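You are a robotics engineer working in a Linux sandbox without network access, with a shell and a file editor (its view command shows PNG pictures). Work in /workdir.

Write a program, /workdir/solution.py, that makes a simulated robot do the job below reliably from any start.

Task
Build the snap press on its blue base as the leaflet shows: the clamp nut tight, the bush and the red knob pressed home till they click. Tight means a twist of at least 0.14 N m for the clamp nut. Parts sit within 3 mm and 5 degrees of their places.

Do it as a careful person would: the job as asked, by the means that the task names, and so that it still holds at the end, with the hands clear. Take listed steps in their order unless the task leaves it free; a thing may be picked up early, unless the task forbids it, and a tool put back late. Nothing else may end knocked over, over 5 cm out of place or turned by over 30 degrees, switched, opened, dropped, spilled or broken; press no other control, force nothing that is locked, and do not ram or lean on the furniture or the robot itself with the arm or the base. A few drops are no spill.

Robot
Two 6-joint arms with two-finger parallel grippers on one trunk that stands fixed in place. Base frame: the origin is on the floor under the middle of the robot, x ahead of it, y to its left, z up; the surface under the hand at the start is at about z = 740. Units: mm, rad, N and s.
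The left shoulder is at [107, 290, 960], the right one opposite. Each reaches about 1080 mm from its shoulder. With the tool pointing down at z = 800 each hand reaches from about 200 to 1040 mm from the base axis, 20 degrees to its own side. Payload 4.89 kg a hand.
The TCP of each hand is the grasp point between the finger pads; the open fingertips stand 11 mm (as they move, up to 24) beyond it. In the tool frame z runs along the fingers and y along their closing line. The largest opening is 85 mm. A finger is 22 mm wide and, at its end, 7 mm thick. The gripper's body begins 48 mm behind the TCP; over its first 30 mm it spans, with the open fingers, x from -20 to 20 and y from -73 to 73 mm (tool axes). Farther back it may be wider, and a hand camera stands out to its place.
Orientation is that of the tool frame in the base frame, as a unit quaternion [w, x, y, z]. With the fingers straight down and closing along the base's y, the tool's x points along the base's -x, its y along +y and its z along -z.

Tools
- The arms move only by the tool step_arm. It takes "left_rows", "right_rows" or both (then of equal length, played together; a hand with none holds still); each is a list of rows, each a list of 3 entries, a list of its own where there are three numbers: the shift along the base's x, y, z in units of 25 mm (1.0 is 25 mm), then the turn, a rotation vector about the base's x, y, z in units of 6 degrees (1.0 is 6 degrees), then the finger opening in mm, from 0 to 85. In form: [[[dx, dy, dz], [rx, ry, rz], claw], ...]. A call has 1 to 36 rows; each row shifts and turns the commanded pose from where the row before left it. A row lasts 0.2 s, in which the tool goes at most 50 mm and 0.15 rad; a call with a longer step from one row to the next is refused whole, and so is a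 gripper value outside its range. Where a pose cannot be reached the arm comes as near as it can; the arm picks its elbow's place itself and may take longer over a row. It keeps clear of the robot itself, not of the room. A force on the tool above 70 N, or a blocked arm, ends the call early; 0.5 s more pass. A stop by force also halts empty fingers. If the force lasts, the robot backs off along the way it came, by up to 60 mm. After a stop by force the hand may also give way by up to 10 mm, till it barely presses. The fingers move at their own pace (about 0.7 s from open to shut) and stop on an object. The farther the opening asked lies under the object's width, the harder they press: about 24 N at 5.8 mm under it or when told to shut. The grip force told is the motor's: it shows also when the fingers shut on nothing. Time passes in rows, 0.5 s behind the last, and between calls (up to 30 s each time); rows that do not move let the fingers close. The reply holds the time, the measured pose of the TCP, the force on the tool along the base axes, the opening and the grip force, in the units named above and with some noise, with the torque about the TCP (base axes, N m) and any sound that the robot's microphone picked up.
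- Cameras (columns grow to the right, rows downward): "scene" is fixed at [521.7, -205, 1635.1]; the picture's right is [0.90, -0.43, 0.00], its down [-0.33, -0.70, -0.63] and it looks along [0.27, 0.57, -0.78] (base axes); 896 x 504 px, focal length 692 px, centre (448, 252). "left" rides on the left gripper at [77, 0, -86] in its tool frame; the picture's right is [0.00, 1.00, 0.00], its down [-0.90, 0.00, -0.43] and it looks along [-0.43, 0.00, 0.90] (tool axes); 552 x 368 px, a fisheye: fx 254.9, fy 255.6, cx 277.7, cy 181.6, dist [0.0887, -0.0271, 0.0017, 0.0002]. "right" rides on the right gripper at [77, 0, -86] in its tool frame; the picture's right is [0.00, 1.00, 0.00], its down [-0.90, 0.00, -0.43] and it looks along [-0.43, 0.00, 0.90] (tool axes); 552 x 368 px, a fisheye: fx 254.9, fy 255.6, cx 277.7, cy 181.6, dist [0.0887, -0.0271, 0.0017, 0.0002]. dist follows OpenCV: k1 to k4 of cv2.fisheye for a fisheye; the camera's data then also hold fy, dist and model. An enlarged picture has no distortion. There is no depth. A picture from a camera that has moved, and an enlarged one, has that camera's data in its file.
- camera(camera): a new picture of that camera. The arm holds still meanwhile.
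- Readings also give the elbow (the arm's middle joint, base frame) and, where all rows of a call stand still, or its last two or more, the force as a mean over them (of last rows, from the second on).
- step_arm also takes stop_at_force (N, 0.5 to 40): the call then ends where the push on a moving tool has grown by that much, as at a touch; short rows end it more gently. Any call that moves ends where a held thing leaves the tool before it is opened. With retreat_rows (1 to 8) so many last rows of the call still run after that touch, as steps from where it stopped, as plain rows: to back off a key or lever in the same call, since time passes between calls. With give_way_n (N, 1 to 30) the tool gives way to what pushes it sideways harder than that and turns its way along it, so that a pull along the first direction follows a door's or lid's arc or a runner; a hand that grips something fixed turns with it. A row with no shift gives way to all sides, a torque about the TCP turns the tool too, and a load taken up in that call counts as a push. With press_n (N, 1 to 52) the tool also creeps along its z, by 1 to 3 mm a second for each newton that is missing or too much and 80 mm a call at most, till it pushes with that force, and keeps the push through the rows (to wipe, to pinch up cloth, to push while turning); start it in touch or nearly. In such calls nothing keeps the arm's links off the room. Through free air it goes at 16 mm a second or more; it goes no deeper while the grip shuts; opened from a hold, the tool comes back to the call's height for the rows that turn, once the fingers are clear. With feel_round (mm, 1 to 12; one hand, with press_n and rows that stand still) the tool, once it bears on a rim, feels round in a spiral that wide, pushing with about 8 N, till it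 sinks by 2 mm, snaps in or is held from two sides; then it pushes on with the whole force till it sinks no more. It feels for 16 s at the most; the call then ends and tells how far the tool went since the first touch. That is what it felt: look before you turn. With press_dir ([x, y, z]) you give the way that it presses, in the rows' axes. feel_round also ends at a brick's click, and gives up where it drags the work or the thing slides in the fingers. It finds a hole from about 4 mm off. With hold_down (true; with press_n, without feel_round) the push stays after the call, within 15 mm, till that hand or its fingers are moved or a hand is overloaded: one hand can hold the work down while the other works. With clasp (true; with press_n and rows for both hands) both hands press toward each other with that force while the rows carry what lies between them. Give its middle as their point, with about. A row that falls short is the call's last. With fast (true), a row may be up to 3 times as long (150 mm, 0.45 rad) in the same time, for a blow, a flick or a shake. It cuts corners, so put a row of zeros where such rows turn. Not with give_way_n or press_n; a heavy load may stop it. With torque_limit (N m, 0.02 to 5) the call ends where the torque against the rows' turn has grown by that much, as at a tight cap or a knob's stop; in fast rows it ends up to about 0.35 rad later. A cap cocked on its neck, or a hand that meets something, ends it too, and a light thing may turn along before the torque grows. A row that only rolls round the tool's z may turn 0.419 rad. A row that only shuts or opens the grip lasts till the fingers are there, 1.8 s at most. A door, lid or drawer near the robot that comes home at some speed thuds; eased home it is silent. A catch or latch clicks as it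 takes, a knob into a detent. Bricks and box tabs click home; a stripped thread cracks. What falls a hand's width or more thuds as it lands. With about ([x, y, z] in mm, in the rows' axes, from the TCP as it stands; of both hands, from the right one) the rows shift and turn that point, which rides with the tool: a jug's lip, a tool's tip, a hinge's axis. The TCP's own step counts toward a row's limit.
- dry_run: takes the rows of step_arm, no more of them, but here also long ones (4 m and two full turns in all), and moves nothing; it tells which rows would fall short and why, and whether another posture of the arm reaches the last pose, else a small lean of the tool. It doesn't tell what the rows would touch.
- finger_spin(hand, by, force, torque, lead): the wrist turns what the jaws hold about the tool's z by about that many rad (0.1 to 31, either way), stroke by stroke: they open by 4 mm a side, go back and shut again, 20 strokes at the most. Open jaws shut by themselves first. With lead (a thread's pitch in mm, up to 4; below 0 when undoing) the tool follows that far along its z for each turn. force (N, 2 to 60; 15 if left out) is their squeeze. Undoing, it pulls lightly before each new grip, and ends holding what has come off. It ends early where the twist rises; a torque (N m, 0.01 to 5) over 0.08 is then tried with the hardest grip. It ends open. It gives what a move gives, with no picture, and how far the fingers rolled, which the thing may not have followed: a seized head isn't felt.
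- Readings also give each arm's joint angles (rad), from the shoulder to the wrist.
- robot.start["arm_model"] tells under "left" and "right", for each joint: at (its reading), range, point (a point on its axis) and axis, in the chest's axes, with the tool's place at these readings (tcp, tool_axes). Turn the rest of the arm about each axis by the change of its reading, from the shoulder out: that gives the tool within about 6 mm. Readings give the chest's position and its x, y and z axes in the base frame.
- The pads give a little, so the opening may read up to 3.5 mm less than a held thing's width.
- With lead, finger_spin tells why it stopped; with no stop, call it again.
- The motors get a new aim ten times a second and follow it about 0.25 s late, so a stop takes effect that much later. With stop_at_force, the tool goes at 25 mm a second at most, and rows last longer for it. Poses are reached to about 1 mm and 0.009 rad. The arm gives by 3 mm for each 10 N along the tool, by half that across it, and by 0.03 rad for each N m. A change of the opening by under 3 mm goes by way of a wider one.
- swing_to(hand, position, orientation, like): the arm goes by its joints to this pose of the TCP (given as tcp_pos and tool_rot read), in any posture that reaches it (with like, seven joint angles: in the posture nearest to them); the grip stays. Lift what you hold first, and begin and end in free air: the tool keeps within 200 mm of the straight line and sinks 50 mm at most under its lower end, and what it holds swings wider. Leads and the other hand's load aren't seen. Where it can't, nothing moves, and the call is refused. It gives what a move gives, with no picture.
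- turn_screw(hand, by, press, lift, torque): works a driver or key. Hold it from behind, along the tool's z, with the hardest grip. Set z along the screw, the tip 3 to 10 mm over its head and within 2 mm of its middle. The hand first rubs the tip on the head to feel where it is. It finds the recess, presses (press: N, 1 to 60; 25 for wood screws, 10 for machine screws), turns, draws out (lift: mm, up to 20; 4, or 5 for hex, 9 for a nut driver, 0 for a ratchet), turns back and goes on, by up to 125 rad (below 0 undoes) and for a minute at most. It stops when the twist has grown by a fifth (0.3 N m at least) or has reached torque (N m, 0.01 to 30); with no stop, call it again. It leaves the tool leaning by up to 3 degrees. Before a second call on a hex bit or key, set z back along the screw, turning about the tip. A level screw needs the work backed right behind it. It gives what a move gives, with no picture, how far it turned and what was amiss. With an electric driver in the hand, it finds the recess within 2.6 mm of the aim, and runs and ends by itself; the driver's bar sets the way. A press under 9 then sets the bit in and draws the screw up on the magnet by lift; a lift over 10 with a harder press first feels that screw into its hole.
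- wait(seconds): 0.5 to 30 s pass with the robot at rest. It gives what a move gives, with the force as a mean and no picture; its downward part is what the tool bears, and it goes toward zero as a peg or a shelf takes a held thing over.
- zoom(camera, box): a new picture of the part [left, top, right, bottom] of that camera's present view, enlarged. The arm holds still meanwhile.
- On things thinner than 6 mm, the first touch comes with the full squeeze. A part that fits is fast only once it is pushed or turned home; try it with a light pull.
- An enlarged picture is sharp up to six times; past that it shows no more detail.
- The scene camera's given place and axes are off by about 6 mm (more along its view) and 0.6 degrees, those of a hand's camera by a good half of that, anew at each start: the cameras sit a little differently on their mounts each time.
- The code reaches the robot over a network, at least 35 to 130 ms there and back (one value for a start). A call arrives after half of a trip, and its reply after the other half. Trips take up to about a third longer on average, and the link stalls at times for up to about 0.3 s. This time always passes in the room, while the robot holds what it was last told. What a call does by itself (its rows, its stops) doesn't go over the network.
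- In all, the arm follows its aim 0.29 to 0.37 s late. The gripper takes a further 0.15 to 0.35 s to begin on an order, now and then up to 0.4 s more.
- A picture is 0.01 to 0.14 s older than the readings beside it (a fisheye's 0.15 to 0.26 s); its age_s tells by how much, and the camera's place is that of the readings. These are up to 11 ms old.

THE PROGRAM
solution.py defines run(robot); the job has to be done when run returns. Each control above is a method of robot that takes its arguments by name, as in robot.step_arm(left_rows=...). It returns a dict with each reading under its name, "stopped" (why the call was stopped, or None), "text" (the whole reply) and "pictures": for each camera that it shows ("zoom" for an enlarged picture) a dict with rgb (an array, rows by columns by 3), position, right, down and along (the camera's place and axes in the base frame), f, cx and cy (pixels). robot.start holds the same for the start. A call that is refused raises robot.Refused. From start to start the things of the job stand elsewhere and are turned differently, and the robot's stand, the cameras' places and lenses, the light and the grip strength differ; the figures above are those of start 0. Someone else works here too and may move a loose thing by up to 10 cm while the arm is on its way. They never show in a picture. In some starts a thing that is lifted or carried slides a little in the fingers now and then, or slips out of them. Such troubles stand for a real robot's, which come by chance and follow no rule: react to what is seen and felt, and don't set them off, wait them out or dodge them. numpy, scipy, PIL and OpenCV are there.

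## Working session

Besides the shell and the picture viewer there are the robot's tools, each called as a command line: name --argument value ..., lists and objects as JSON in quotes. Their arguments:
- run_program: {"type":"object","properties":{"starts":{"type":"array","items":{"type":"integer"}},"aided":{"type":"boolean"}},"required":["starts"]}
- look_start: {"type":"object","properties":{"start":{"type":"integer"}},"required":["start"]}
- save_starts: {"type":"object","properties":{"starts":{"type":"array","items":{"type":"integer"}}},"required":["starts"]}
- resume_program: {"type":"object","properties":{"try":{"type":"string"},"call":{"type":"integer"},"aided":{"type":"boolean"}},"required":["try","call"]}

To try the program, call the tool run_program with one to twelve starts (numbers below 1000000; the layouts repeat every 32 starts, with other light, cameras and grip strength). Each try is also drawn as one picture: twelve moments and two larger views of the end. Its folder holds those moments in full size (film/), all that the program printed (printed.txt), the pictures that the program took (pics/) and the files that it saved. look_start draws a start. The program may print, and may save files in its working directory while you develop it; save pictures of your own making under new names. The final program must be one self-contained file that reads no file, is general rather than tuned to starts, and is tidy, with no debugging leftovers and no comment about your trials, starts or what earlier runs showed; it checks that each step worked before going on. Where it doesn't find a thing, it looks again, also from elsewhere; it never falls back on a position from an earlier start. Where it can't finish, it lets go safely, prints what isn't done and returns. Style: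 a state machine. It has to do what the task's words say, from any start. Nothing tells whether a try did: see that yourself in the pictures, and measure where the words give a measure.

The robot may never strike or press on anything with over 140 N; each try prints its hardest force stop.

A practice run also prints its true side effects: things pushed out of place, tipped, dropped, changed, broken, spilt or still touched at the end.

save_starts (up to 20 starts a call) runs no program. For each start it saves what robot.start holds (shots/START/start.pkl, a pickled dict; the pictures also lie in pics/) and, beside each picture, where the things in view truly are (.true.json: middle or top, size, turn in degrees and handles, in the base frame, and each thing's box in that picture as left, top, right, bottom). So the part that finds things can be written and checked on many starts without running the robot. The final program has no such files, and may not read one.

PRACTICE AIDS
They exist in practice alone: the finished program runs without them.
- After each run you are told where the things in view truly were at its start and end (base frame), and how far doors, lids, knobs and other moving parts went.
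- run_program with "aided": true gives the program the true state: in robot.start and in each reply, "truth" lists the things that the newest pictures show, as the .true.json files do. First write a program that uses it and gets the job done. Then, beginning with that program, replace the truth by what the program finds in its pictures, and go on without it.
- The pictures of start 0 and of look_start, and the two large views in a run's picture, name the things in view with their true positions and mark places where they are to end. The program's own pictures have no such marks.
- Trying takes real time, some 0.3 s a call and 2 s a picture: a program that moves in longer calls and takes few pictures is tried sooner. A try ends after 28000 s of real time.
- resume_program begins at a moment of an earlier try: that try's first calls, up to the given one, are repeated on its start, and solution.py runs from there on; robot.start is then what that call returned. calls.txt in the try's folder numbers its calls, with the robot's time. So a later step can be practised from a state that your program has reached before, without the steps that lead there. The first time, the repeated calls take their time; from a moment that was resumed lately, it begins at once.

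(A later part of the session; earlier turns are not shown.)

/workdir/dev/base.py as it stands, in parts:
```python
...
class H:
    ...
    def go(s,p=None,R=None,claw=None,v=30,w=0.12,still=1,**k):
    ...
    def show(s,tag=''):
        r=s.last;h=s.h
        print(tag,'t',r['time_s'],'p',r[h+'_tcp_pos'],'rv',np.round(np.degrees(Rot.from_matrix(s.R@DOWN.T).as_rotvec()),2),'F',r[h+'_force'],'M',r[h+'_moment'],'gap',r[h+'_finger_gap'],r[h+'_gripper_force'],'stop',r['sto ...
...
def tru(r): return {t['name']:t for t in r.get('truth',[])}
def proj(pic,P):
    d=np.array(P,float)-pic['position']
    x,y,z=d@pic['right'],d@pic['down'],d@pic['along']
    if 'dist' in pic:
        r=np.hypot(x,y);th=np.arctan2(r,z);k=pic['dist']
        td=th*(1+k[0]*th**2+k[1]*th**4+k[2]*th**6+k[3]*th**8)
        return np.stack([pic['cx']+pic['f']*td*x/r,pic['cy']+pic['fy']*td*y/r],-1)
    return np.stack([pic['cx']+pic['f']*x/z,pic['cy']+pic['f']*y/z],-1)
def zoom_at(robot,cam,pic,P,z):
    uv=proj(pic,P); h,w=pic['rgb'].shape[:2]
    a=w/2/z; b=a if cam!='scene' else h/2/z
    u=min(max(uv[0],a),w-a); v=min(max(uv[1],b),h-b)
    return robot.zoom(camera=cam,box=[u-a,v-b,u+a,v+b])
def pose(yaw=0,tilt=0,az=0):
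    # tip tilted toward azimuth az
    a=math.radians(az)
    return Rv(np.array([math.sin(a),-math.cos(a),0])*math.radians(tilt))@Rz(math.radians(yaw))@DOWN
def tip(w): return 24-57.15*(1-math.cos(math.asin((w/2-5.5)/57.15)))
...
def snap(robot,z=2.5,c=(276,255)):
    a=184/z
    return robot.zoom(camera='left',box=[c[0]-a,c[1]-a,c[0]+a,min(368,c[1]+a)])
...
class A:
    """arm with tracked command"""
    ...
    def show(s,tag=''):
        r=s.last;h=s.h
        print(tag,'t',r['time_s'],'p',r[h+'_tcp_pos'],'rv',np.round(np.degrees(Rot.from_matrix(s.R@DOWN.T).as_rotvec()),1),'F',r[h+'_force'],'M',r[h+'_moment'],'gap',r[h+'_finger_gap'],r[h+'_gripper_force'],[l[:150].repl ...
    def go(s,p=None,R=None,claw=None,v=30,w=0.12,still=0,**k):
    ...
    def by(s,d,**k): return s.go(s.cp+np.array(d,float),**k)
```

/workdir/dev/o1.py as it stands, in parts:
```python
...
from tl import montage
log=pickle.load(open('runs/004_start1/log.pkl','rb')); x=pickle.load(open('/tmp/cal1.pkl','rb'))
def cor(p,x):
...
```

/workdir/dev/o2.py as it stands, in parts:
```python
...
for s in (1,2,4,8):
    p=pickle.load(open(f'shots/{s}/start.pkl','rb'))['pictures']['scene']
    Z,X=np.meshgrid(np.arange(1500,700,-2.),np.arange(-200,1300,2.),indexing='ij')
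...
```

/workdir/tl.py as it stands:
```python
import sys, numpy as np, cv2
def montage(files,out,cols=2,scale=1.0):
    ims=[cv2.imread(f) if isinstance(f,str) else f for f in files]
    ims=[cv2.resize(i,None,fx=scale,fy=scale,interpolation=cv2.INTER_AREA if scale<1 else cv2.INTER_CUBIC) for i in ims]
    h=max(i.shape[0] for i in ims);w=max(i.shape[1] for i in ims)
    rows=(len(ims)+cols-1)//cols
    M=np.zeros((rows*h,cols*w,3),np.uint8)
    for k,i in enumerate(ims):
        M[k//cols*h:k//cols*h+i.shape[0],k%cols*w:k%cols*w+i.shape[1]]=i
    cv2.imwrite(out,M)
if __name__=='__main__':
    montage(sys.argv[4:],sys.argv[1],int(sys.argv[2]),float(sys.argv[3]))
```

View /tmp/m.png

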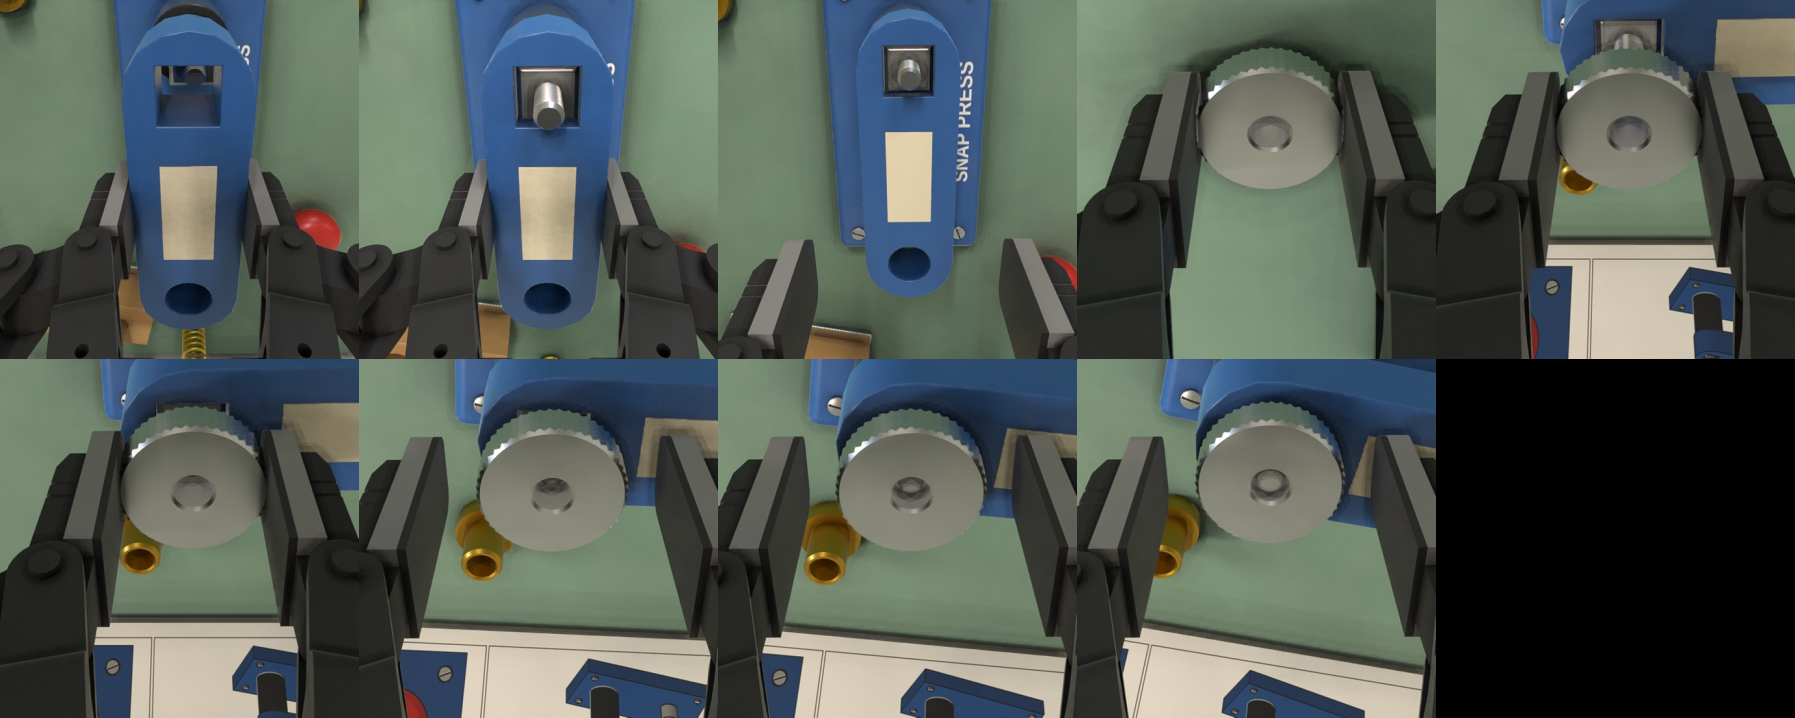

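```bash
cd /workdir; cat > dev/o3.py <<'E'
import sys; sys.path.insert(0,'dev'); sys.path.insert(0,'.')
from base import *
from tl import montage
log=pickle.load(open('runs/004_start1/log.pkl','rb'))
out=[]
for i,tcp in ((0,(480.8,249,899.6)),(2,(477.8,249.1,898.9)),(3,(479.1,249.7,900.2))):
    p=log[i][1]['pictures']['zoom']
    Z,X=np.meshgrid(np.arange(200,-50,-1/3),np.arange(-120,90,1/3),indexing='ij')
    uv=proj(p,np.stack([X+tcp[0],0*X+tcp[1],Z+tcp[2]],-1)).astype(np.float32)
    im=cv2.remap(p['rgb'][...,::-1],uv[...,0],uv[...,1],cv2.INTER_CUBIC); im=np.clip(255*(im/255.)**0.6,0,255).astype(np.uint8)
    for k in range(0,750,60): cv2.line(im,(0,k),(800,k),(0,155,155),1); cv2.putText(im,str(200-k//3),(2,k+12),0,.4,(0,255,255)); cv2.line(im,(k,0),(k,850),(0,155,155),1); cv2.putText(im,str(-120+k//3),(k+2,740),0,.4,(0,255,255))
    out.append(im)
montage(out,'/tmp/m.png',3,1)
E
python3 dev/o3.py
```

```text
(no output)
```

View /tmp/m.png

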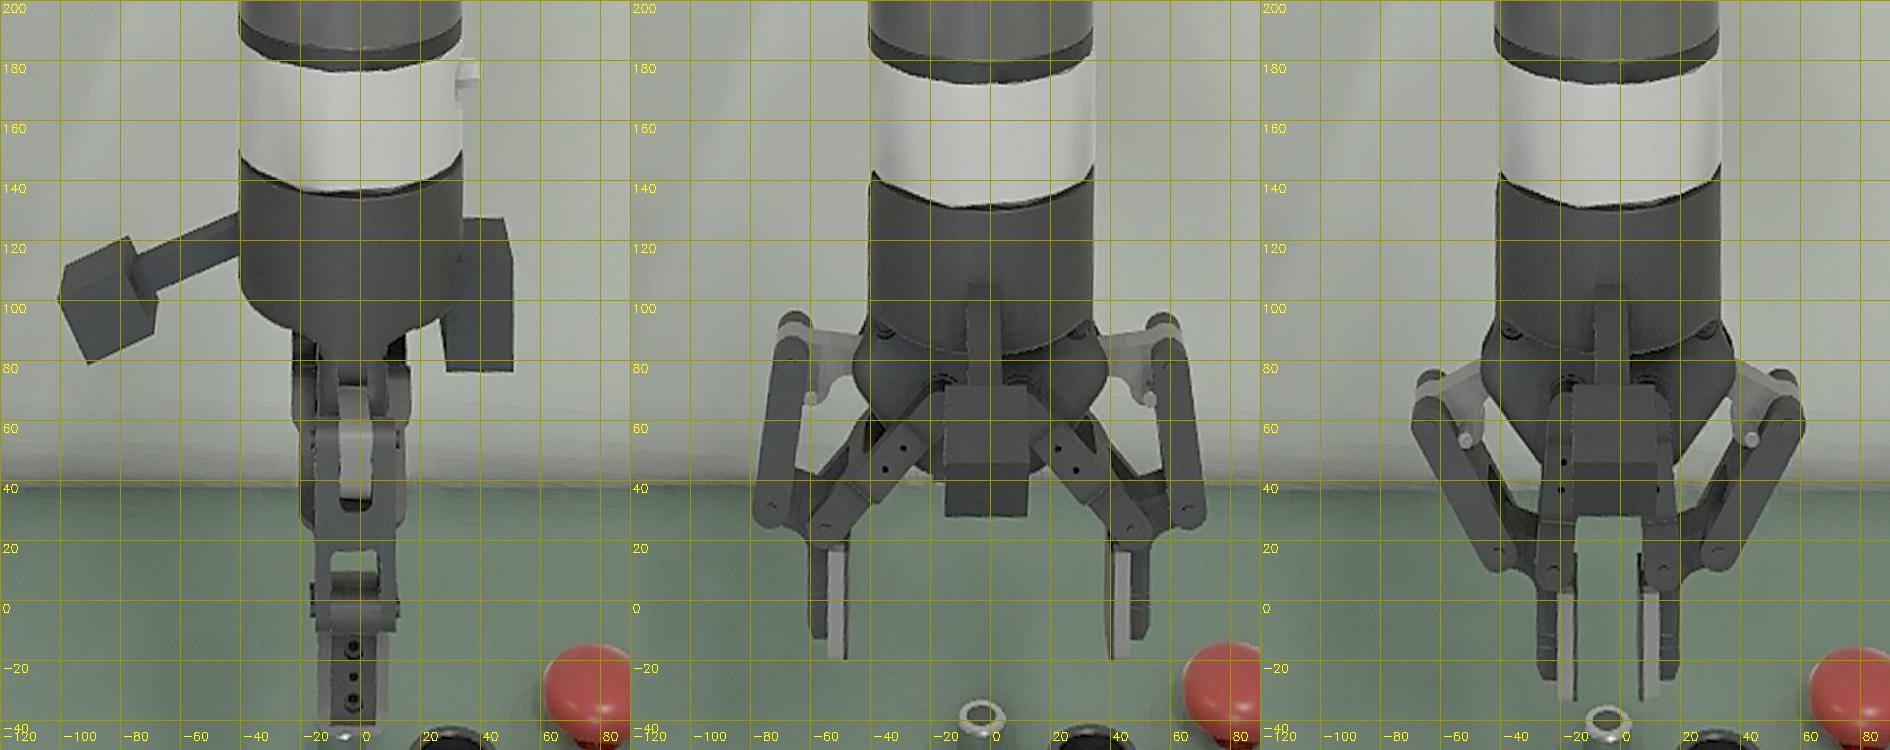

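```bash
cd /workdir; cat >> dev/base.py <<'E'
def trim(L,p,R,n=5,tol=0.45):
    p=np.array(p,float); L.go(p,R,still=1)
    for i in range(n):
        e=p-L.p
        if np.linalg.norm(e)<tol: break
        L.by(e*0.7)
    L.cp=p
def tcp_for(R,w,pt,along=8,side=0):
    # TCP such that pt lies 'along' mm back from the fingertips
    return np.array(pt,float)-R@np.array([side,0,tip(w)-along])
E
cat dev/base.py > solution.py; cat >> solution.py <<'E'
def run(robot):
    L=A(robot)
    L.by([0,0,60]); L.go([760,200,920],pose(-90,0,90),claw=32)
    R=pose(-90,58,90)
    p=tcp_for(R,18,[780,240,759],11)
    L.go(p+[0,0,120],R); trim(L,p+[0,0,40],R); snap(robot,2,(276,220)); L.by([0,0,-40],v=8,stop_at_force=6); L.show('at bush'); L.go(claw=0); L.show('grip'); snap(robot,2,(276,220))
    L.by([0,0,150]); R2=pose(-90,-36,90)
    L.go([560,150,910],R); L.go([560,150,910],R2); L.show('turned'); snap(robot,2,(276,220))
    p=tcp_for(R2,18,[560,150,754],11); L.go(p+[0,0,12]); L.by([0,0,-18],v=2,stop_at_force=3); L.show('down'); snap(robot,2,(276,220)); L.go(claw=40); L.by([0,0,50]); L.show('off'); snap(robot,2,(276,184))
    L.go([560,150,850],pose(-90)); r=snap(robot,4,(276,150)); print(tru(r).get('guide bush'))
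E
```

```text
(no output)
```

resume_program --try "007_start1" --call 79 --aided true

```text
start 1: the program ran to its end; ended at 334 s after 23 calls; force stops 0; side effects: none; picture: runs/008_start1/film.png
truly, at the start (base frame, mm): lower die middle [483.0, 404.0, 748.0], turned 88.0 degrees; column spacer middle [523.0, 340.0, 763.0], turned 39.0 degrees; press head middle [512.0, 211.0, 753.0], turned -66.0 degrees; return spring middle [674.0, 544.0, 755.0], turned -174.0 degrees; press ram middle [734.0, 492.0, 795.0], turned -102.0 degrees; clamp nut middle [610.0, 194.0, 748.0], turned -128.0 degrees; guide bush middle [780.0, 240.0, 754.0], turned -132.0 degrees; palm knob middle [589.0, 417.0, 755.0], turned -20.0 degrees; form neck middle [622.0, 32.0, 759.0], turned -90.0 degrees; form slice middle [568.0, -53.0, 750.0], turned -97.0 degrees; form slice middle [672.0, -53.0, 750.0], turned -90.0 degrees; form slice middle [567.0, -173.0, 750.0], turned -91.0 degrees; neck disc middle [732.0, 32.0, 744.0], turned -90.0 degrees; form slice middle [678.0, -173.0, 750.0], turned -84.0 degrees
truly, at the end (base frame, mm): lower die middle [677.0, 347.0, 764.0], turned 88.0 degrees; column spacer middle [678.0, 262.0, 779.0], turned 46.0 degrees; press head middle [677.0, 305.0, 815.0], turned -90.0 degrees; return spring middle [674.0, 544.0, 755.0], turned -174.0 degrees; press ram middle [734.0, 492.0, 795.0], turned -102.0 degrees; clamp nut middle [677.0, 262.0, 836.0], turned -123.0 degrees; guide bush middle [559.0, 148.0, 752.0], turned 164.0 degrees; palm knob middle [589.0, 417.0, 755.0], turned -20.0 degrees; form neck middle [622.0, 32.0, 759.0], turned -90.0 degrees; form slice middle [568.0, -53.0, 750.0],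 turned -97.0 degrees; neck disc middle [732.0, 32.0, 744.0], turned -90.0 degrees; form slice middle [672.0, -53.0, 750.0], turned -90.0 degrees; form slice middle [567.0, -173.0, 750.0], turned -91.0 degrees; form slice middle [678.0, -173.0, 750.0], turned -84.0 degrees; snap press leaflet middle [943.0, 293.0, 873.0], turned -91.0 degrees; ram block middle [758.0, 487.0, 757.0], turned -12.0 degrees
at bush t 315.5 p [780.5, 229.5, 765.5] rv [ 45.1  45.1 -81.6] F [-0.4, 0.7, -0.3] M [0.0, -0.02, -0.05] gap 32.1 0.1 []
grip t 316.9 p [780.4, 229.3, 765.6] rv [ 45.2  45.1 -81.6] F [0.1, -0.3, 0.6] M [0.0, 0.02, 0.0] gap 27.2 36.2 []
turned t 324.7 p [560.7, 149.0, 909.6] rv [-28.2 -28.3 -86.9] F [0.4, 0.5, -0.6] M [0.0, 0.03, 0.02] gap 27.2 35.7 []
down t 328.8 p [559.6, 157.6, 765.6] rv [-28.3 -28.1 -87. ] F [0.2, 0.0, -0.3] M [0.0, 0.04, 0.0] gap 27.2 36.0 ["stopped in row 8 (left hand): FORCE; cmd now lies on the row's line, as far along as th"]
off t 331.5 p [559.5, 156.7, 815.2] rv [-28.1 -28.1 -87. ] F [-1.4, 0.0, -0.1] M [0.02, 0.04, -0.02] gap 40.3 0.2 []
{'name': 'guide bush', 'centre': [559.0, 148.0, 752.0], 'size': [28.0, 28.0, 29.0], 'yaw': 164.0, 'tilt': 74, 'foot_top_z': [729.0, 775.0]}
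```

```bash
cd /workdir; D=runs/008_start1; cut -c1-330 $D/printed.txt | head -3; tail -1 $D/calls.txt; Z=($(ls $D/pics/*zoom.png)); python3 tl.py /tmp/m.png 6 0.55 ${Z[@]: -6}
```

```text
at bush t 315.5 p [780.5, 229.5, 765.5] rv [ 45.1  45.1 -81.6] F [-0.4, 0.7, -0.3] M [0.0, -0.02, -0.05] gap 32.1 0.1 []
grip t 316.9 p [780.4, 229.3, 765.6] rv [ 45.2  45.1 -81.6] F [0.1, -0.3, 0.6] M [0.0, 0.02, 0.0] gap 27.2 36.2 []
turned t 324.7 p [560.7, 149.0, 909.6] rv [-28.2 -28.3 -86.9] F [0.4, 0.5, -0.6] M [0.0, 0.03, 0.02] gap 27.2 35.7 []
102 333.8 s zoom
```

View /tmp/m.png

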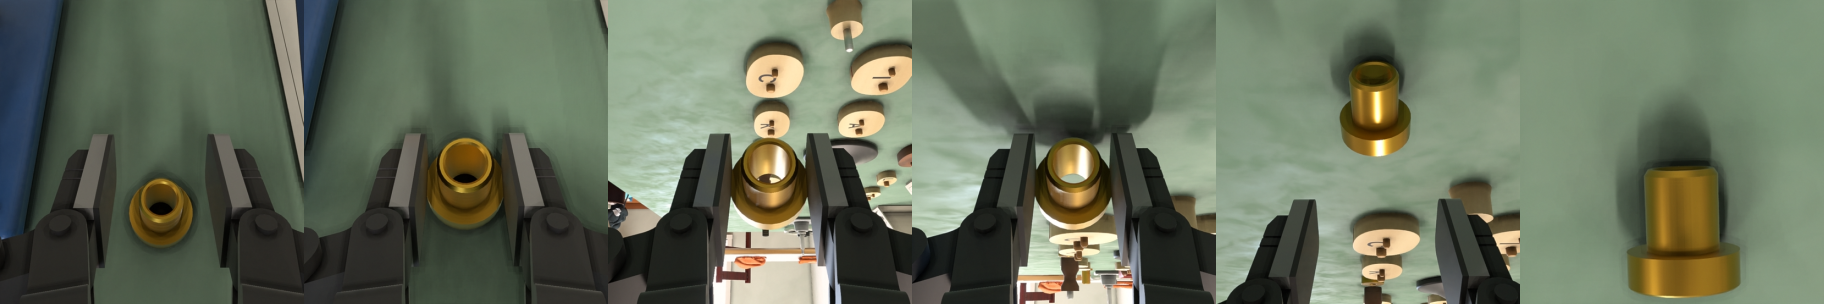

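```bash
cd /workdir; cat dev/base.py > solution.py; cat >> solution.py <<'E'
def run(robot):
    L=A(robot)
    PIN=np.array([677.3,347.2])
    R=pose(-90,38,90); L.claw=42
    p=tcp_for(R,28,[559,139,754.5],8)
    L.go(p+[0,0,60],R); trim(L,p+[0,0,30],R); L.by([0,0,-30],v=8,stop_at_force=6); L.show('at bush'); L.go(claw=0); L.show('grip'); snap(robot,2,(276,220))
    L.by([0,0,80]); R2=pose(-90,-36,90); L.go(R=R2)
    p=tcp_for(R2,28,[560,150,764],8); L.go(p+[0,0,12]); L.by([0,0,-18],v=2,stop_at_force=3); L.show('down'); L.go(claw=40); L.by([0,0,50]); 
    L.go([560,150,850],pose(0)); r=snap(robot,4,(276,150)); b=tru(r).get('guide bush'); print(b)
    c=np.array(b['centre']); R=pose(0); z=769-6+tip(28)
    trim(L,[c[0],c[1],z],R); L.go(claw=0); L.show('grip'); off=np.array([c[0]-L.p[0],0]); o=L.p[2]-769
    L.by([0,0,130]); L.go([*(PIN-off),920]); trim(L,[*(PIN-off),828+29+o+4],R); L.show('above'); snap(robot)
    L.by([0,0,-30],v=2,stop_at_force=6); L.show('touch top=%.1f'%(L.p[2]-o))
    for f in (10,15,20,30,40):
        L.by([0,0,0],still=8,press_n=f); L.show('press %d top=%.1f'%(f,L.p[2]-o))
        if 'click' in L.last['text']: break
    L.go(claw=42); L.by([0,0,70]); r=snap(robot,4,(276,190)); print(tru(r).get('guide bush'))
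E
```

```text
(no output)
```

resume_program --try "008_start1" --call 102 --aided true

```text
start 1: the program ran to its end; ended at 392 s after 39 calls; force stops 0; side effects: none; picture: runs/009_start1/film.png
truly, at the start (base frame, mm): lower die middle [483.0, 404.0, 748.0], turned 88.0 degrees; column spacer middle [523.0, 340.0, 763.0], turned 39.0 degrees; press head middle [512.0, 211.0, 753.0], turned -66.0 degrees; return spring middle [674.0, 544.0, 755.0], turned -174.0 degrees; press ram middle [734.0, 492.0, 795.0], turned -102.0 degrees; clamp nut middle [610.0, 194.0, 748.0], turned -128.0 degrees; guide bush middle [780.0, 240.0, 754.0], turned -132.0 degrees; palm knob middle [589.0, 417.0, 755.0], turned -20.0 degrees; form neck middle [622.0, 32.0, 759.0], turned -90.0 degrees; form slice middle [568.0, -53.0, 750.0], turned -97.0 degrees; form slice middle [672.0, -53.0, 750.0], turned -90.0 degrees; form slice middle [567.0, -173.0, 750.0], turned -91.0 degrees; neck disc middle [732.0, 32.0, 744.0], turned -90.0 degrees; form slice middle [678.0, -173.0, 750.0], turned -84.0 degrees
truly, at the end (base frame, mm): lower die middle [677.0, 347.0, 764.0], turned 88.0 degrees; column spacer middle [678.0, 262.0, 779.0], turned 46.0 degrees; press head middle [677.0, 305.0, 815.0], turned -90.0 degrees; return spring middle [674.0, 544.0, 755.0], turned -174.0 degrees; press ram middle [734.0, 492.0, 795.0], turned -102.0 degrees; clamp nut middle [677.0, 262.0, 836.0], turned -123.0 degrees; guide bush middle [680.0, 347.0, 834.0], turned 133.0 degrees; palm knob middle [589.0, 417.0, 755.0], turned -20.0 degrees; ram block middle [758.0, 487.0, 757.0], turned -12.0 degrees; snap press leaflet middle [943.0, 293.0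, 873.0], turned -91.0 degrees; form neck middle [622.0, 32.0, 759.0], turned -90.0 degrees; neck disc middle [732.0, 32.0, 744.0], turned -90.0 degrees; column collar middle [557.0, -268.0, 745.0], turned -90.0 degrees; form slice middle [672.0, -53.0, 750.0], turned -90.0 degrees; form slice middle [567.0, -173.0, 750.0], turned -91.0 degrees; form slice middle [568.0, -53.0, 750.0], turned -97.0 degrees
at bush t 339.9 p [558.8, 129.9, 767.2] rv [ 29.6  29.7 -86.7] F [-0.3, 0.4, 1.0] M [0.01, 0.01, -0.01] gap 42.4 0.1 []
grip t 341.5 p [558.7, 129.8, 767.1] rv [ 29.4  29.8 -86.2] F [0.3, 1.3, 0.1] M [0.02, -0.01, 0.01] gap 26.8 35.7 []
down t 348.6 p [559.6, 159.8, 790.4] rv [-28.5 -28.  -86.9] F [0.0, 0.7, 0.6] M [-0.01, -0.01, 0.03] gap 26.8 35.4 ["stopped in row 3 (left hand): FORCE; cmd now lies on the row's line, as far along as th"]
{'name': 'guide bush', 'centre': [559.0, 152.0, 754.0], 'size': [28.0, 28.0, 29.0], 'yaw': 135.0, 'tilt': 0, 'foot_top_z': [740.0, 769.0]}
grip t 362.8 p [559.8, 153.0, 786.9] rv [-0.2 -0.1 -0.1] F [-1.7, -0.8, 0.4] M [0.02, 0.01, -0.02] gap 26.8 35.8 []
above t 373.2 p [677.6, 347.0, 877.7] rv [-0.1 -0.1 -0.1] F [-0.3, 0.3, -0.1] M [-0.02, -0.01, -0.01] gap 26.8 35.9 []
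touch top=855.4 t 375.0 p [677.3, 346.9, 873.3] rv [-0.1 -0.2 -0.1] F [0.8, -0.4, 1.3] M [-0.02, -0.04, -0.03] gap 26.8 35.8 ["stopped in row 5 (left hand): FORCE; cmd now lies on the row's line, as far along as th"]
press 10 top=854.0 t 377.6 p [678.5, 347.4, 871.9] rv [-0.2 -0.3 -0.1] F [2.0, -0.1, 9.9] M [-0.06, 0.03, 0.0] gap 26.8 35.5 []
press 15 top=852.6 t 380.2 p [679.7, 347.0, 870.5] rv [ 0.  -0.8 -0.1] F [6.2, 1.7, 12.6] M [0.03, -0.1, -0.04] gap 26.8 35.5 []
press 20 top=848.1 t 382.8 p [681.9, 347.4, 866.0] rv [-0.1 -1.1  0. ] F [12.6, 0.9, 15.1] M [-0.03, -0.24, 0.05] gap 26.8 35.7 []
press 30 top=837.1 t 385.4 p [680.0, 346.8, 855.0] rv [ 0.  -1.  -0.1] F [2.9, 0.8, 24.9] M [0.03, -0.1, -0.01] gap 26.8 35.9 []
press 40 top=831.4 t 388.0 p [679.6, 347.1, 849.3] rv [-0.8 -0.9 -0.1] F [-0.7, -0.3, 38.0] M [-0.42, 0.07, 0.0] gap 26.8 36.1 []
{'name': 'guide bush', 'centre': [680.0, 347.0, 834.0], 'size': [28.0, 28.0, 29.0], 'yaw': 133.0, 'tilt': 18, 'foot_top_z': [814.0, 854.0]}
```

```bash
cd /workdir; D=runs/009_start1; cut -c1-330 $D/printed.txt | head -7; tail -1 $D/calls.txt; Z=($(ls $D/pics/*zoom.png)); python3 tl.py /tmp/m.png 4 0.7 ${Z[@]: -4}
```

```text
at bush t 339.9 p [558.8, 129.9, 767.2] rv [ 29.6  29.7 -86.7] F [-0.3, 0.4, 1.0] M [0.01, 0.01, -0.01] gap 42.4 0.1 []
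grip t 341.5 p [558.7, 129.8, 767.1] rv [ 29.4  29.8 -86.2] F [0.3, 1.3, 0.1] M [0.02, -0.01, 0.01] gap 26.8 35.7 []
down t 348.6 p [559.6, 159.8, 790.4] rv [-28.5 -28.  -86.9] F [0.0, 0.7, 0.6] M [-0.01, -0.01, 0.03] gap 26.8 35.4 ["stopped in row 3 (left hand): FORCE; cmd now lies on the row's line, as far along as th"]
{'name': 'guide bush', 'centre': [559.0, 152.0, 754.0], 'size': [28.0, 28.0, 29.0], 'yaw': 135.0, 'tilt': 0, 'foot_top_z': [740.0, 769.0]}
grip t 362.8 p [559.8, 153.0, 786.9] rv [-0.2 -0.1 -0.1] F [-1.7, -0.8, 0.4] M [0.02, 0.01, -0.02] gap 26.8 35.8 []
above t 373.2 p [677.6, 347.0, 877.7] rv [-0.1 -0.1 -0.1] F [-0.3, 0.3, -0.1] M [-0.02, -0.01, -0.01] gap 26.8 35.9 []
touch top=855.4 t 375.0 p [677.3, 346.9, 873.3] rv [-0.1 -0.2 -0.1] F [0.8, -0.4, 1.3] M [-0.02, -0.04, -0.03] gap 26.8 35.8 ["stopped in row 5 (left hand): FORCE; cmd now lies on the row's line, as far along as th"]
141 392.3 s zoom
```

View /tmp/m.png

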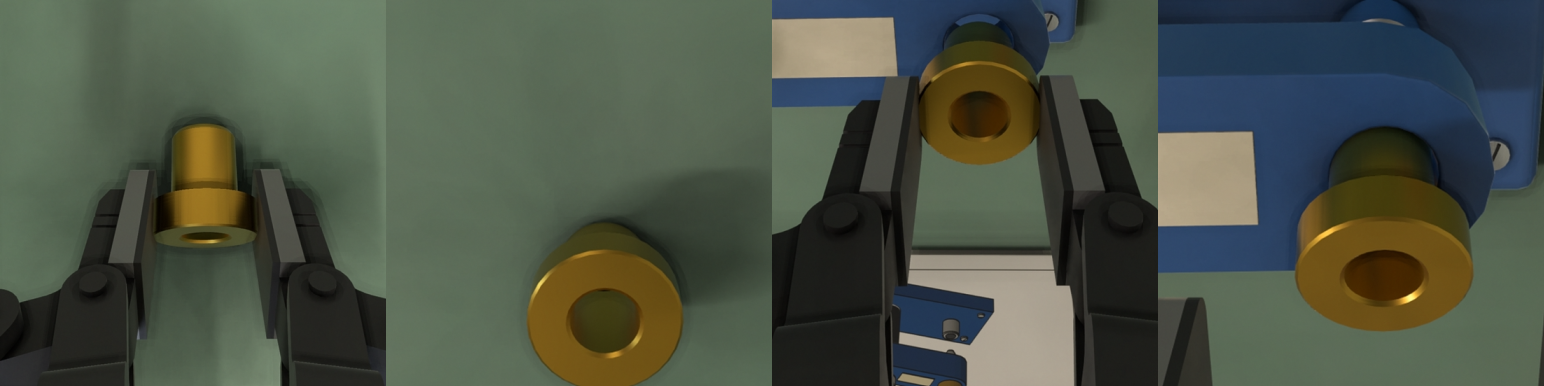

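```bash
cd /workdir; tail -16 runs/009_start1/calls.txt | tr '\n' ';'; cat dev/base.py > solution.py; cat >> solution.py <<'E'
def run(robot):
    L=A(robot); o=17.9; L.show('start')
    L.by([0,0,0],still=1,press_n=8,feel_round=3); L.show('feel top=%.1f'%(L.p[2]-o)); snap(robot)
    for f in (10,15,20,30,40):
        L.by([0,0,0],still=8,press_n=f); L.show('press %d top=%.1f'%(f,L.p[2]-o))
        if 'click' in L.last['text']: break
    L.go(claw=42); L.by([0,0,70]); r=snap(robot,4,(276,190)); print(tru(r).get('guide bush'))
E
```

```text
126 368.3 s step_arm;127 369.3 s step_arm;128 370.3 s step_arm;129 371.2 s step_arm;130 372.2 s step_arm;131 373.2 s step_arm;132 373.3 s zoom;133 375.0 s step_arm;134 377.6 s step_arm;135 380.2 s step_arm;136 382.8 s step_arm;137 385.4 s step_arm;138 388.0 s step_arm;139 390.9 s step_arm;140 392.2 s step_arm;141 392.3 s zoom;
```

resume_program --try "009_start1" --call 133 --aided true

```text
start 1: the program ran to its end; ended at 417 s after 10 calls; force stops 0; side effects: none; picture: runs/010_start1/film.png
truly, at the start (base frame, mm): lower die middle [483.0, 404.0, 748.0], turned 88.0 degrees; column spacer middle [523.0, 340.0, 763.0], turned 39.0 degrees; press head middle [512.0, 211.0, 753.0], turned -66.0 degrees; return spring middle [674.0, 544.0, 755.0], turned -174.0 degrees; press ram middle [734.0, 492.0, 795.0], turned -102.0 degrees; clamp nut middle [610.0, 194.0, 748.0], turned -128.0 degrees; guide bush middle [780.0, 240.0, 754.0], turned -132.0 degrees; palm knob middle [589.0, 417.0, 755.0], turned -20.0 degrees; form neck middle [622.0, 32.0, 759.0], turned -90.0 degrees; form slice middle [568.0, -53.0, 750.0], turned -97.0 degrees; form slice middle [672.0, -53.0, 750.0], turned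 -90.0 degrees; form slice middle [567.0, -173.0, 750.0], turned -91.0 degrees; neck disc middle [732.0, 32.0, 744.0], turned -90.0 degrees; form slice middle [678.0, -173.0, 750.0], turned -84.0 degrees
truly, at the end (base frame, mm): lower die middle [677.0, 347.0, 764.0], turned 88.0 degrees; column spacer middle [678.0, 262.0, 779.0], turned 46.0 degrees; press head middle [677.0, 305.0, 815.0], turned -90.0 degrees; return spring middle [674.0, 544.0, 755.0], turned -174.0 degrees; press ram middle [734.0, 492.0, 795.0], turned -102.0 degrees; clamp nut middle [677.0, 262.0, 836.0], turned -123.0 degrees; guide bush middle [573.0, 159.0, 752.0], turned 67.0 degrees; palm knob middle [589.0, 417.0, 755.0], turned -20.0 degrees; ram block middle [758.0, 487.0, 757.0], turned -12.0 degrees; form neck middle [622.0, 32.0, 759.0], turned -90.0 degrees; neck disc middle [732.0, 32.0, 744.0], turned -90.0 degrees; snap press leaflet middle [954.0, 291.0, 873.0], turned -90.0 degrees; column collar middle [557.0, -268.0, 745.0], turned -90.0 degrees; form slice middle [568.0, -53.0, 750.0], turned -97.0 degrees; form slice middle [672.0, -53.0, 750.0], turned -90.0 degrees; form slice middle [567.0, -173.0, 750.0], turned -91.0 degrees
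start t 376.5 p [662.6, 337.3, 860.6] rv [-0.2 71.8  0.4] F [-0.3, -0.6, 0.4] M [0.0, 0.03, 0.02] gap 0.0 22.9 ['the left wrist leant on something, up to 75 N', 'hardest press of base, trunk or arm so far: 75 N', 'stops so far: 1', 'stopped in row 11 (left hand): the arm was blocked (hand on something outside); cmd is now the measured one']
feel top=823.1 t 399.1 p [600.1, 337.3, 841.0] rv [ 2.2 70.5  3.9] F [8.0, -0.9, 1.2] M [-0.02, -0.21, -0.08] gap 0.0 22.5 ['the left tool went since the first touch: [-1.7, 0.1, 0.4]', 'hardest press of base, trunk or arm so far: 75 N', 'stops so far: 1']
press 10 top=823.3 t 401.9 p [599.9, 337.6, 841.2] rv [ 2.  70.5  3.5] F [10.5, -1.0, 0.3] M [-0.03, -0.17, -0.09] gap 0.0 22.6 ['hardest press of base, trunk or arm so far: 75 N', 'stops so far: 1']
press 15 top=822.6 t 404.5 p [599.2, 337.3, 840.5] rv [ 1.6 70.2  3.4] F [16.7, -0.4, 1.1] M [0.03, -0.27, 0.0] gap 0.0 22.4 ['hardest press of base, trunk or arm so far: 75 N', 'stops so far: 1']
press 20 top=822.1 t 407.1 p [598.7, 337.6, 840.0] rv [ 1.7 69.7  3.2] F [20.5, -2.0, 1.3] M [0.02, -0.36, -0.05] gap 0.0 22.2 ['hardest press of base, trunk or arm so far: 75 N', 'stops so far: 1']
press 30 top=820.9 t 409.6 p [597.1, 337.5, 838.8] rv [ 1.6 69.4  3.3] F [31.6, -1.6, 2.4] M [0.03, -0.52, -0.06] gap 0.0 22.6 ['hardest press of base, trunk or arm so far: 75 N', 'stops so far: 1']
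press 40 top=819.7 t 412.2 p [596.0, 337.6, 837.6] rv [ 1.5 68.5  3.3] F [39.0, -1.4, 4.3] M [0.0, -0.83, -0.08] gap 0.0 22.4 ['hardest press of base, trunk or arm so far: 75 N', 'stops so far: 1']
{'name': 'guide bush', 'centre': [573.0, 159.0, 752.0], 'size': [28.0, 28.0, 29.0], 'yaw': 67.0, 'tilt': 74, 'foot_top_z': [734.0, 770.0]}
```

```bash
cd /workdir; cat dev/base.py > solution.py; cat >> solution.py <<'E'
def run(robot):
    L=A(robot); L.show('start')
    if abs(L.R[2,2]+1)>0.01: return
    PIN=np.array([677.3,347.2])
    R=pose(-90,38,90); L.claw=42
    p=tcp_for(R,28,[559,139,754.5],8)
    L.go(p+[0,0,60],R); trim(L,p+[0,0,30],R); L.by([0,0,-30],v=8,stop_at_force=6); L.go(claw=0)
    L.by([0,0,80]); R2=pose(-90,-36,90); L.go(R=R2)
    p=tcp_for(R2,28,[560,150,764],8); L.go(p+[0,0,12]); L.by([0,0,-18],v=2,stop_at_force=3); L.go(claw=40); L.by([0,0,50]); 
    L.go([560,150,850],pose(0)); r=snap(robot,4,(276,150)); b=tru(r).get('guide bush'); print(b)
    c=np.array(b['centre']); R=pose(0); z=769-7.5+tip(28)
    trim(L,[c[0],c[1],z],R); L.go(claw=0); L.show('grip'); off=np.array([c[0]-L.p[0],0]); o=L.p[2]-769
    L.by([0,0,130]); L.go([*(PIN-off),920]); trim(L,[*(PIN-off),828+29+o+4],R); snap(robot)
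    L.by([0,0,-30],v=2,stop_at_force=3); L.show('touch top=%.1f'%(L.p[2]-o))
    L.by([0,0,0],still=1,press_n=6,feel_round=3); L.show('feel top=%.1f'%(L.p[2]-o)); snap(robot)
    for f in (10,15,20,30,40):
        L.by([0,0,0],still=8,press_n=f); L.show('press %d top=%.1f'%(f,L.p[2]-o))
        if 'click' in L.last['text']: break
    L.go(claw=42); L.by([0,0,70]); r=snap(robot,4,(276,190)); b=tru(r).get('guide bush'); print(b)
    if b['tilt']>3: return
    # spring
    R=pose(-90,40,90); L.claw=34; L.go([640,400,950],R)
    p=tcp_for(R,22,[674,544,760],9); L.go(p+[0,0,100]); trim(L,p+[0,0,35],R); L.by([0,0,-35],v=8,stop_at_force=6); L.show('at spring'); L.go(claw=0); L.show('grip'); snap(robot,2,(276,220))
    d=L.p-[674,544,740]; d[0]=0
    L.by([0,0,150]); L.go([*(PIN+d[:2]),920]); trim(L,np.r_[PIN,836+5]+d,R); L.by([0,0,-9],v=1,stop_at_force=2); L.show('spring bottom %.1f'%(L.p[2]-d[2])); L.go(claw=34); L.by([0,0,70]); r=snap(robot,3,(276,200)); print(tru(r).get('return spring'))
    R=pose(-90,30,90); L.claw=38; L.by([0,0,30]); L.go(R=R)
    p=tcp_for(R,24,[734,492,826],10); L.go(p+[0,0,100]); trim(L,p+[0,0,35],R); snap(robot,2,(276,220)); L.by([0,0,-35],v=8,stop_at_force=6); L.show('at ram'); L.go(claw=0); L.show('grip'); snap(robot,2,(276,220))
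    d=L.p-[734,492,744]; d[0]=0
    L.by([0,0,150]); L.go([*(PIN+d[:2]),L.cp[2]]); trim(L,np.r_[PIN,866+5]+d,R); snap(robot,2,(276,184)); L.by([0,0,-90],v=3,stop_at_force=2.5); L.show('ram bottom %.1f'%(L.p[2]-d[2])); snap(robot,2,(276,184))
E
```

```text
(no output)
```

resume_program --try "008_start1" --call 102 --aided true

```text
start 1: the program ran to its end; ended at 462 s after 86 calls; force stops 0; side effects: sp ram is still touched; picture: runs/011_start1/film.png
truly, at the start (base frame, mm): lower die middle [483.0, 404.0, 748.0], turned 88.0 degrees; column spacer middle [523.0, 340.0, 763.0], turned 39.0 degrees; press head middle [512.0, 211.0, 753.0], turned -66.0 degrees; return spring middle [674.0, 544.0, 755.0], turned -174.0 degrees; press ram middle [734.0, 492.0, 795.0], turned -102.0 degrees; clamp nut middle [610.0, 194.0, 748.0], turned -128.0 degrees; guide bush middle [780.0, 240.0, 754.0], turned -132.0 degrees; palm knob middle [589.0, 417.0, 755.0], turned -20.0 degrees; form neck middle [622.0, 32.0, 759.0], turned -90.0 degrees; form slice middle [568.0, -53.0, 750.0], turned -97.0 degrees; form slice middle [672.0, -53.0, 750.0], turned -90.0 degrees; form slice middle [567.0, -173.0, 750.0], turned -91.0 degrees; neck disc middle [732.0, 32.0, 744.0], turned -90.0 degrees; form slice middle [678.0, -173.0, 750.0], turned -84.0 degrees
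truly, at the end (base frame, mm): lower die middle [677.0, 347.0, 764.0], turned 88.0 degrees; column spacer middle [678.0, 262.0, 779.0], turned 45.0 degrees; press head middle [677.0, 305.0, 814.0], turned -90.0 degrees; return spring middle [674.0, 544.0, 755.0], turned -174.0 degrees; press ram middle [678.0, 339.0, 887.0], turned -100.0 degrees; clamp nut middle [677.0, 262.0, 836.0], turned -123.0 degrees; guide bush middle [677.0, 347.0, 821.0], turned 135.0 degrees; palm knob middle [589.0, 417.0, 755.0], turned -20.0 degrees; ram block middle [759.0, 482.0, 757.0], turned -11.0 degrees; snap press leaflet middle [943.0, 293.0, 873.0], turned -91.0 degrees; form neck middle [622.0, 32.0, 759.0], turned -90.0 degrees; neck disc middle [732.0, 32.0, 744.0], turned -90.0 degrees; column collar middle [557.0, -268.0, 745.0], turned -90.0 degrees; form slice middle [672.0, -53.0, 750.0], turned -90.0 degrees; form slice middle [567.0, -173.0, 750.0], turned -91.0 degrees; form slice middle [786.0, -53.0, 750.0], turned -83.0 degrees
t 368.4 p [559.9, 150.3, 785.5] rv [-0.1  0.1  0. ] F [0.3, 0.5, 0.1] M [-0.02, -0.01, -0.01] gap 26.9 35.6 []
touch top=836.5 t 382.8 p [678.1, 347.6, 853.0] rv [-0.5 -0.1  0. ] F [-0.6, -0.9, -0.6] M [-0.09, 0.03, 0.01] gap 26.9 36.1 ['heard: snap', "stopped in row 15 (left hand): FORCE; cmd now lies on the row's line, as far along as t"]
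feel top=835.7 t 389.0 p [677.5, 347.3, 852.2] rv [ 0.  -0.5  0.5] F [0.5, 1.0, 0.3] M [-0.04, 0.03, -0.02] gap 27.3 35.5 ['the left tool went since the first touch: [-0.6, -0.2, -0.1]', 'stopped in row 2 (left hand): it sank and bears again, or is held from two sides; cmd is now the measured one']
press 10 top=835.2 t 391.7 p [677.7, 347.5, 851.7] rv [-0.2 -0.5  0.3] F [-2.9, 0.6, 9.7] M [-0.12, 0.08, -0.06] gap 27.3 35.4 []
press 15 top=834.8 t 394.2 p [678.1, 347.6, 851.3] rv [-0.1 -0.5  0.3] F [-3.4, 0.7, 14.0] M [-0.08, 0.13, -0.04] gap 27.3 35.7 []
press 20 top=834.5 t 396.8 p [678.2, 347.6, 851.0] rv [-0.1 -0.6  0.5] F [-4.8, 0.8, 19.5] M [-0.09, 0.14, -0.06] gap 27.3 36.1 []
press 30 top=833.2 t 399.4 p [678.1, 347.6, 849.7] rv [-0.3 -0.7  0.5] F [-4.5, 3.0, 30.2] M [-0.25, 0.25, 0.0] gap 27.3 35.6 []
press 40 top=832.9 t 402.0 p [678.2, 347.8, 849.4] rv [-0.5 -0.7  0.3] F [-5.8, 3.6, 38.4] M [-0.4, 0.36, -0.05] gap 27.3 35.7 []
{'name': 'guide bush', 'centre': [677.0, 347.0, 821.0], 'size': [28.0, 28.0, 29.0], 'yaw': 135.0, 'tilt': 1, 'foot_top_z': [806.0, 836.0]}
at spring t 420.3 p [674.3, 533.8, 802.5] rv [ 32.   30.7 -85.9] F [-0.4, 0.8, 1.1] M [-0.08, -0.06, 0.05] gap 34.4 0.2 ["stopped in row 2 (left hand): FORCE; cmd now lies on the row's line, as far along as th"]
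grip t 421.9 p [673.8, 533.5, 802.6] rv [ 31.9  30.8 -86. ] F [-0.2, 1.1, 0.1] M [0.02, -0.01, -0.01] gap 0.1 25.6 []
spring bottom 832.7 t 434.7 p [677.3, 336.2, 895.3] rv [ 31.9  30.8 -86. ] F [-0.1, -0.1, 0.7] M [0.01, -0.02, -0.01] gap 0.1 25.2 []
{'name': 'return spring', 'centre': [674.0, 544.0, 755.0], 'size': [22.0, 22.0, 30.0], 'yaw': -174.0, 'tilt': 0, 'foot_top_z': [740.0, 770.0]}
at ram t 451.4 p [733.7, 485.3, 837.7] rv [ 23.9  23.5 -87.7] F [-0.3, -0.1, -0.7] M [-0.01, -0.01, 0.0] gap 38.1 0.0 []
grip t 452.9 p [733.6, 485.3, 837.8] rv [ 23.9  23.4 -87.8] F [-0.7, 0.9, -0.2] M [-0.03, -0.02, -0.04] gap 23.8 35.9 []
ram bottom 838.3 t 461.4 p [678.0, 340.3, 932.1] rv [ 24.   23.4 -87.7] F [0.2, -0.4, 1.0] M [0.0, 0.02, -0.01] gap 23.8 35.9 ["stopped in row 13 (left hand): FORCE; cmd now lies on the row's line, as far along as t"]
```

```bash
cd /workdir; cat dev/base.py > solution.py; cat >> solution.py <<'E'
def run(robot):
    L=A(robot); Rr=A(robot,'right')
    log=[]
    Rr.go([400,-330,1120])
    B=np.array([677.3,307.2,765.])
    L.go([600,300,1000])
    views=[(y,0,0,d) for y in (-150,-90,-30,30,90,150) for d in (120,260)]+[(150,30,90,150),(90,30,90,150),(0,30,90,150),(-90,35,90,150),(0,30,0,150),(0,25,180,170),(0,0,0,150)]
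    for yaw,tilt,az,d in views:
        R=pose(yaw,tilt,az)
        cam=B-R@np.array([-0.40,0,0.9165])*(d+90)
        p=cam-R@np.array([77,0,-86])
        if abs(yaw-90)<1 and tilt: pass
        L.go(p,R,still=3)
        r=robot.camera(camera='left')
        r=zoom_at(robot,'left',r['pictures']['left'],B+[0,0,15],(d+90)/85); log.append(('base',r,L.last))
    pickle.dump(log,open('log.pkl','wb'))
E
```

```text
(no output)
```

run_program --starts '[33]' --aided true

```text
start 33: the program ran to its end; ended at 71 s after 59 calls; force stops 0; side effects: none; picture: runs/012_start33/film.png
truly, at the start (base frame, mm): lower die middle [483.0, 404.0, 748.0], turned 88.0 degrees; column spacer middle [523.0, 340.0, 763.0], turned 39.0 degrees; press head middle [512.0, 211.0, 753.0], turned -66.0 degrees; return spring middle [674.0, 544.0, 755.0], turned -174.0 degrees; press ram middle [734.0, 492.0, 795.0], turned -102.0 degrees; clamp nut middle [610.0, 194.0, 748.0], turned -128.0 degrees; guide bush middle [780.0, 240.0, 754.0], turned -132.0 degrees; palm knob middle [589.0, 417.0, 755.0], turned -20.0 degrees; form neck middle [622.0, 32.0, 759.0], turned -90.0 degrees; form slice middle [568.0, -53.0, 750.0], turned -97.0 degrees; form slice middle [672.0, -53.0, 750.0], turned -90.0 degrees; form slice middle [567.0, -173.0, 750.0], turned -91.0 degrees; neck disc middle [732.0, 32.0, 744.0], turned -90.0 degrees; form slice middle [678.0, -173.0, 750.0], turned -84.0 degrees; form slice middle [786.0, -53.0, 750.0], turned -83.0 degrees; column collar middle [557.0, -268.0, 745.0], turned -90.0 degrees
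truly, at the end (base frame, mm): lower die middle [483.0, 404.0, 748.0], turned 88.0 degrees; column spacer middle [523.0, 340.0, 763.0], turned 39.0 degrees; press head middle [512.0, 211.0, 753.0], turned -66.0 degrees; return spring middle [674.0, 544.0, 755.0], turned -174.0 degrees; press ram middle [734.0, 492.0, 795.0], turned -102.0 degrees; clamp nut middle [610.0, 194.0, 748.0], turned -128.0 degrees; guide bush middle [780.0, 240.0, 754.0], turned -132.0 degrees; palm knob middle [589.0, 417.0, 755.0], turned -20.0 degrees; ram block middle [758.0, 487.0, 757.0], turned -12.0 degrees; snap press leaflet middle [943.0, 293.0, 873.0], turned -91.0 degrees; form neck middle [622.0, 32.0, 759.0], turned -90.0 degrees; neck disc middle [732.0, 32.0, 744.0], turned -90.0 degrees; form slice middle [672.0, -53.0, 750.0], turned -90.0 degrees; form slice middle [568.0, -53.0, 750.0], turned -97.0 degrees; form slice middle [786.0, -53.0, 750.0], turned -83.0 degrees; column collar middle [557.0, -268.0, 745.0], turned -90.0 degrees
```

```bash
cd /workdir; D=$(ls -d runs/*_start33); echo $D; Z=($(ls $D/pics/*zoom.png)); python3 tl.py /tmp/m.png 7 0.45 ${Z[@]}
```

```text
runs/012_start33
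```

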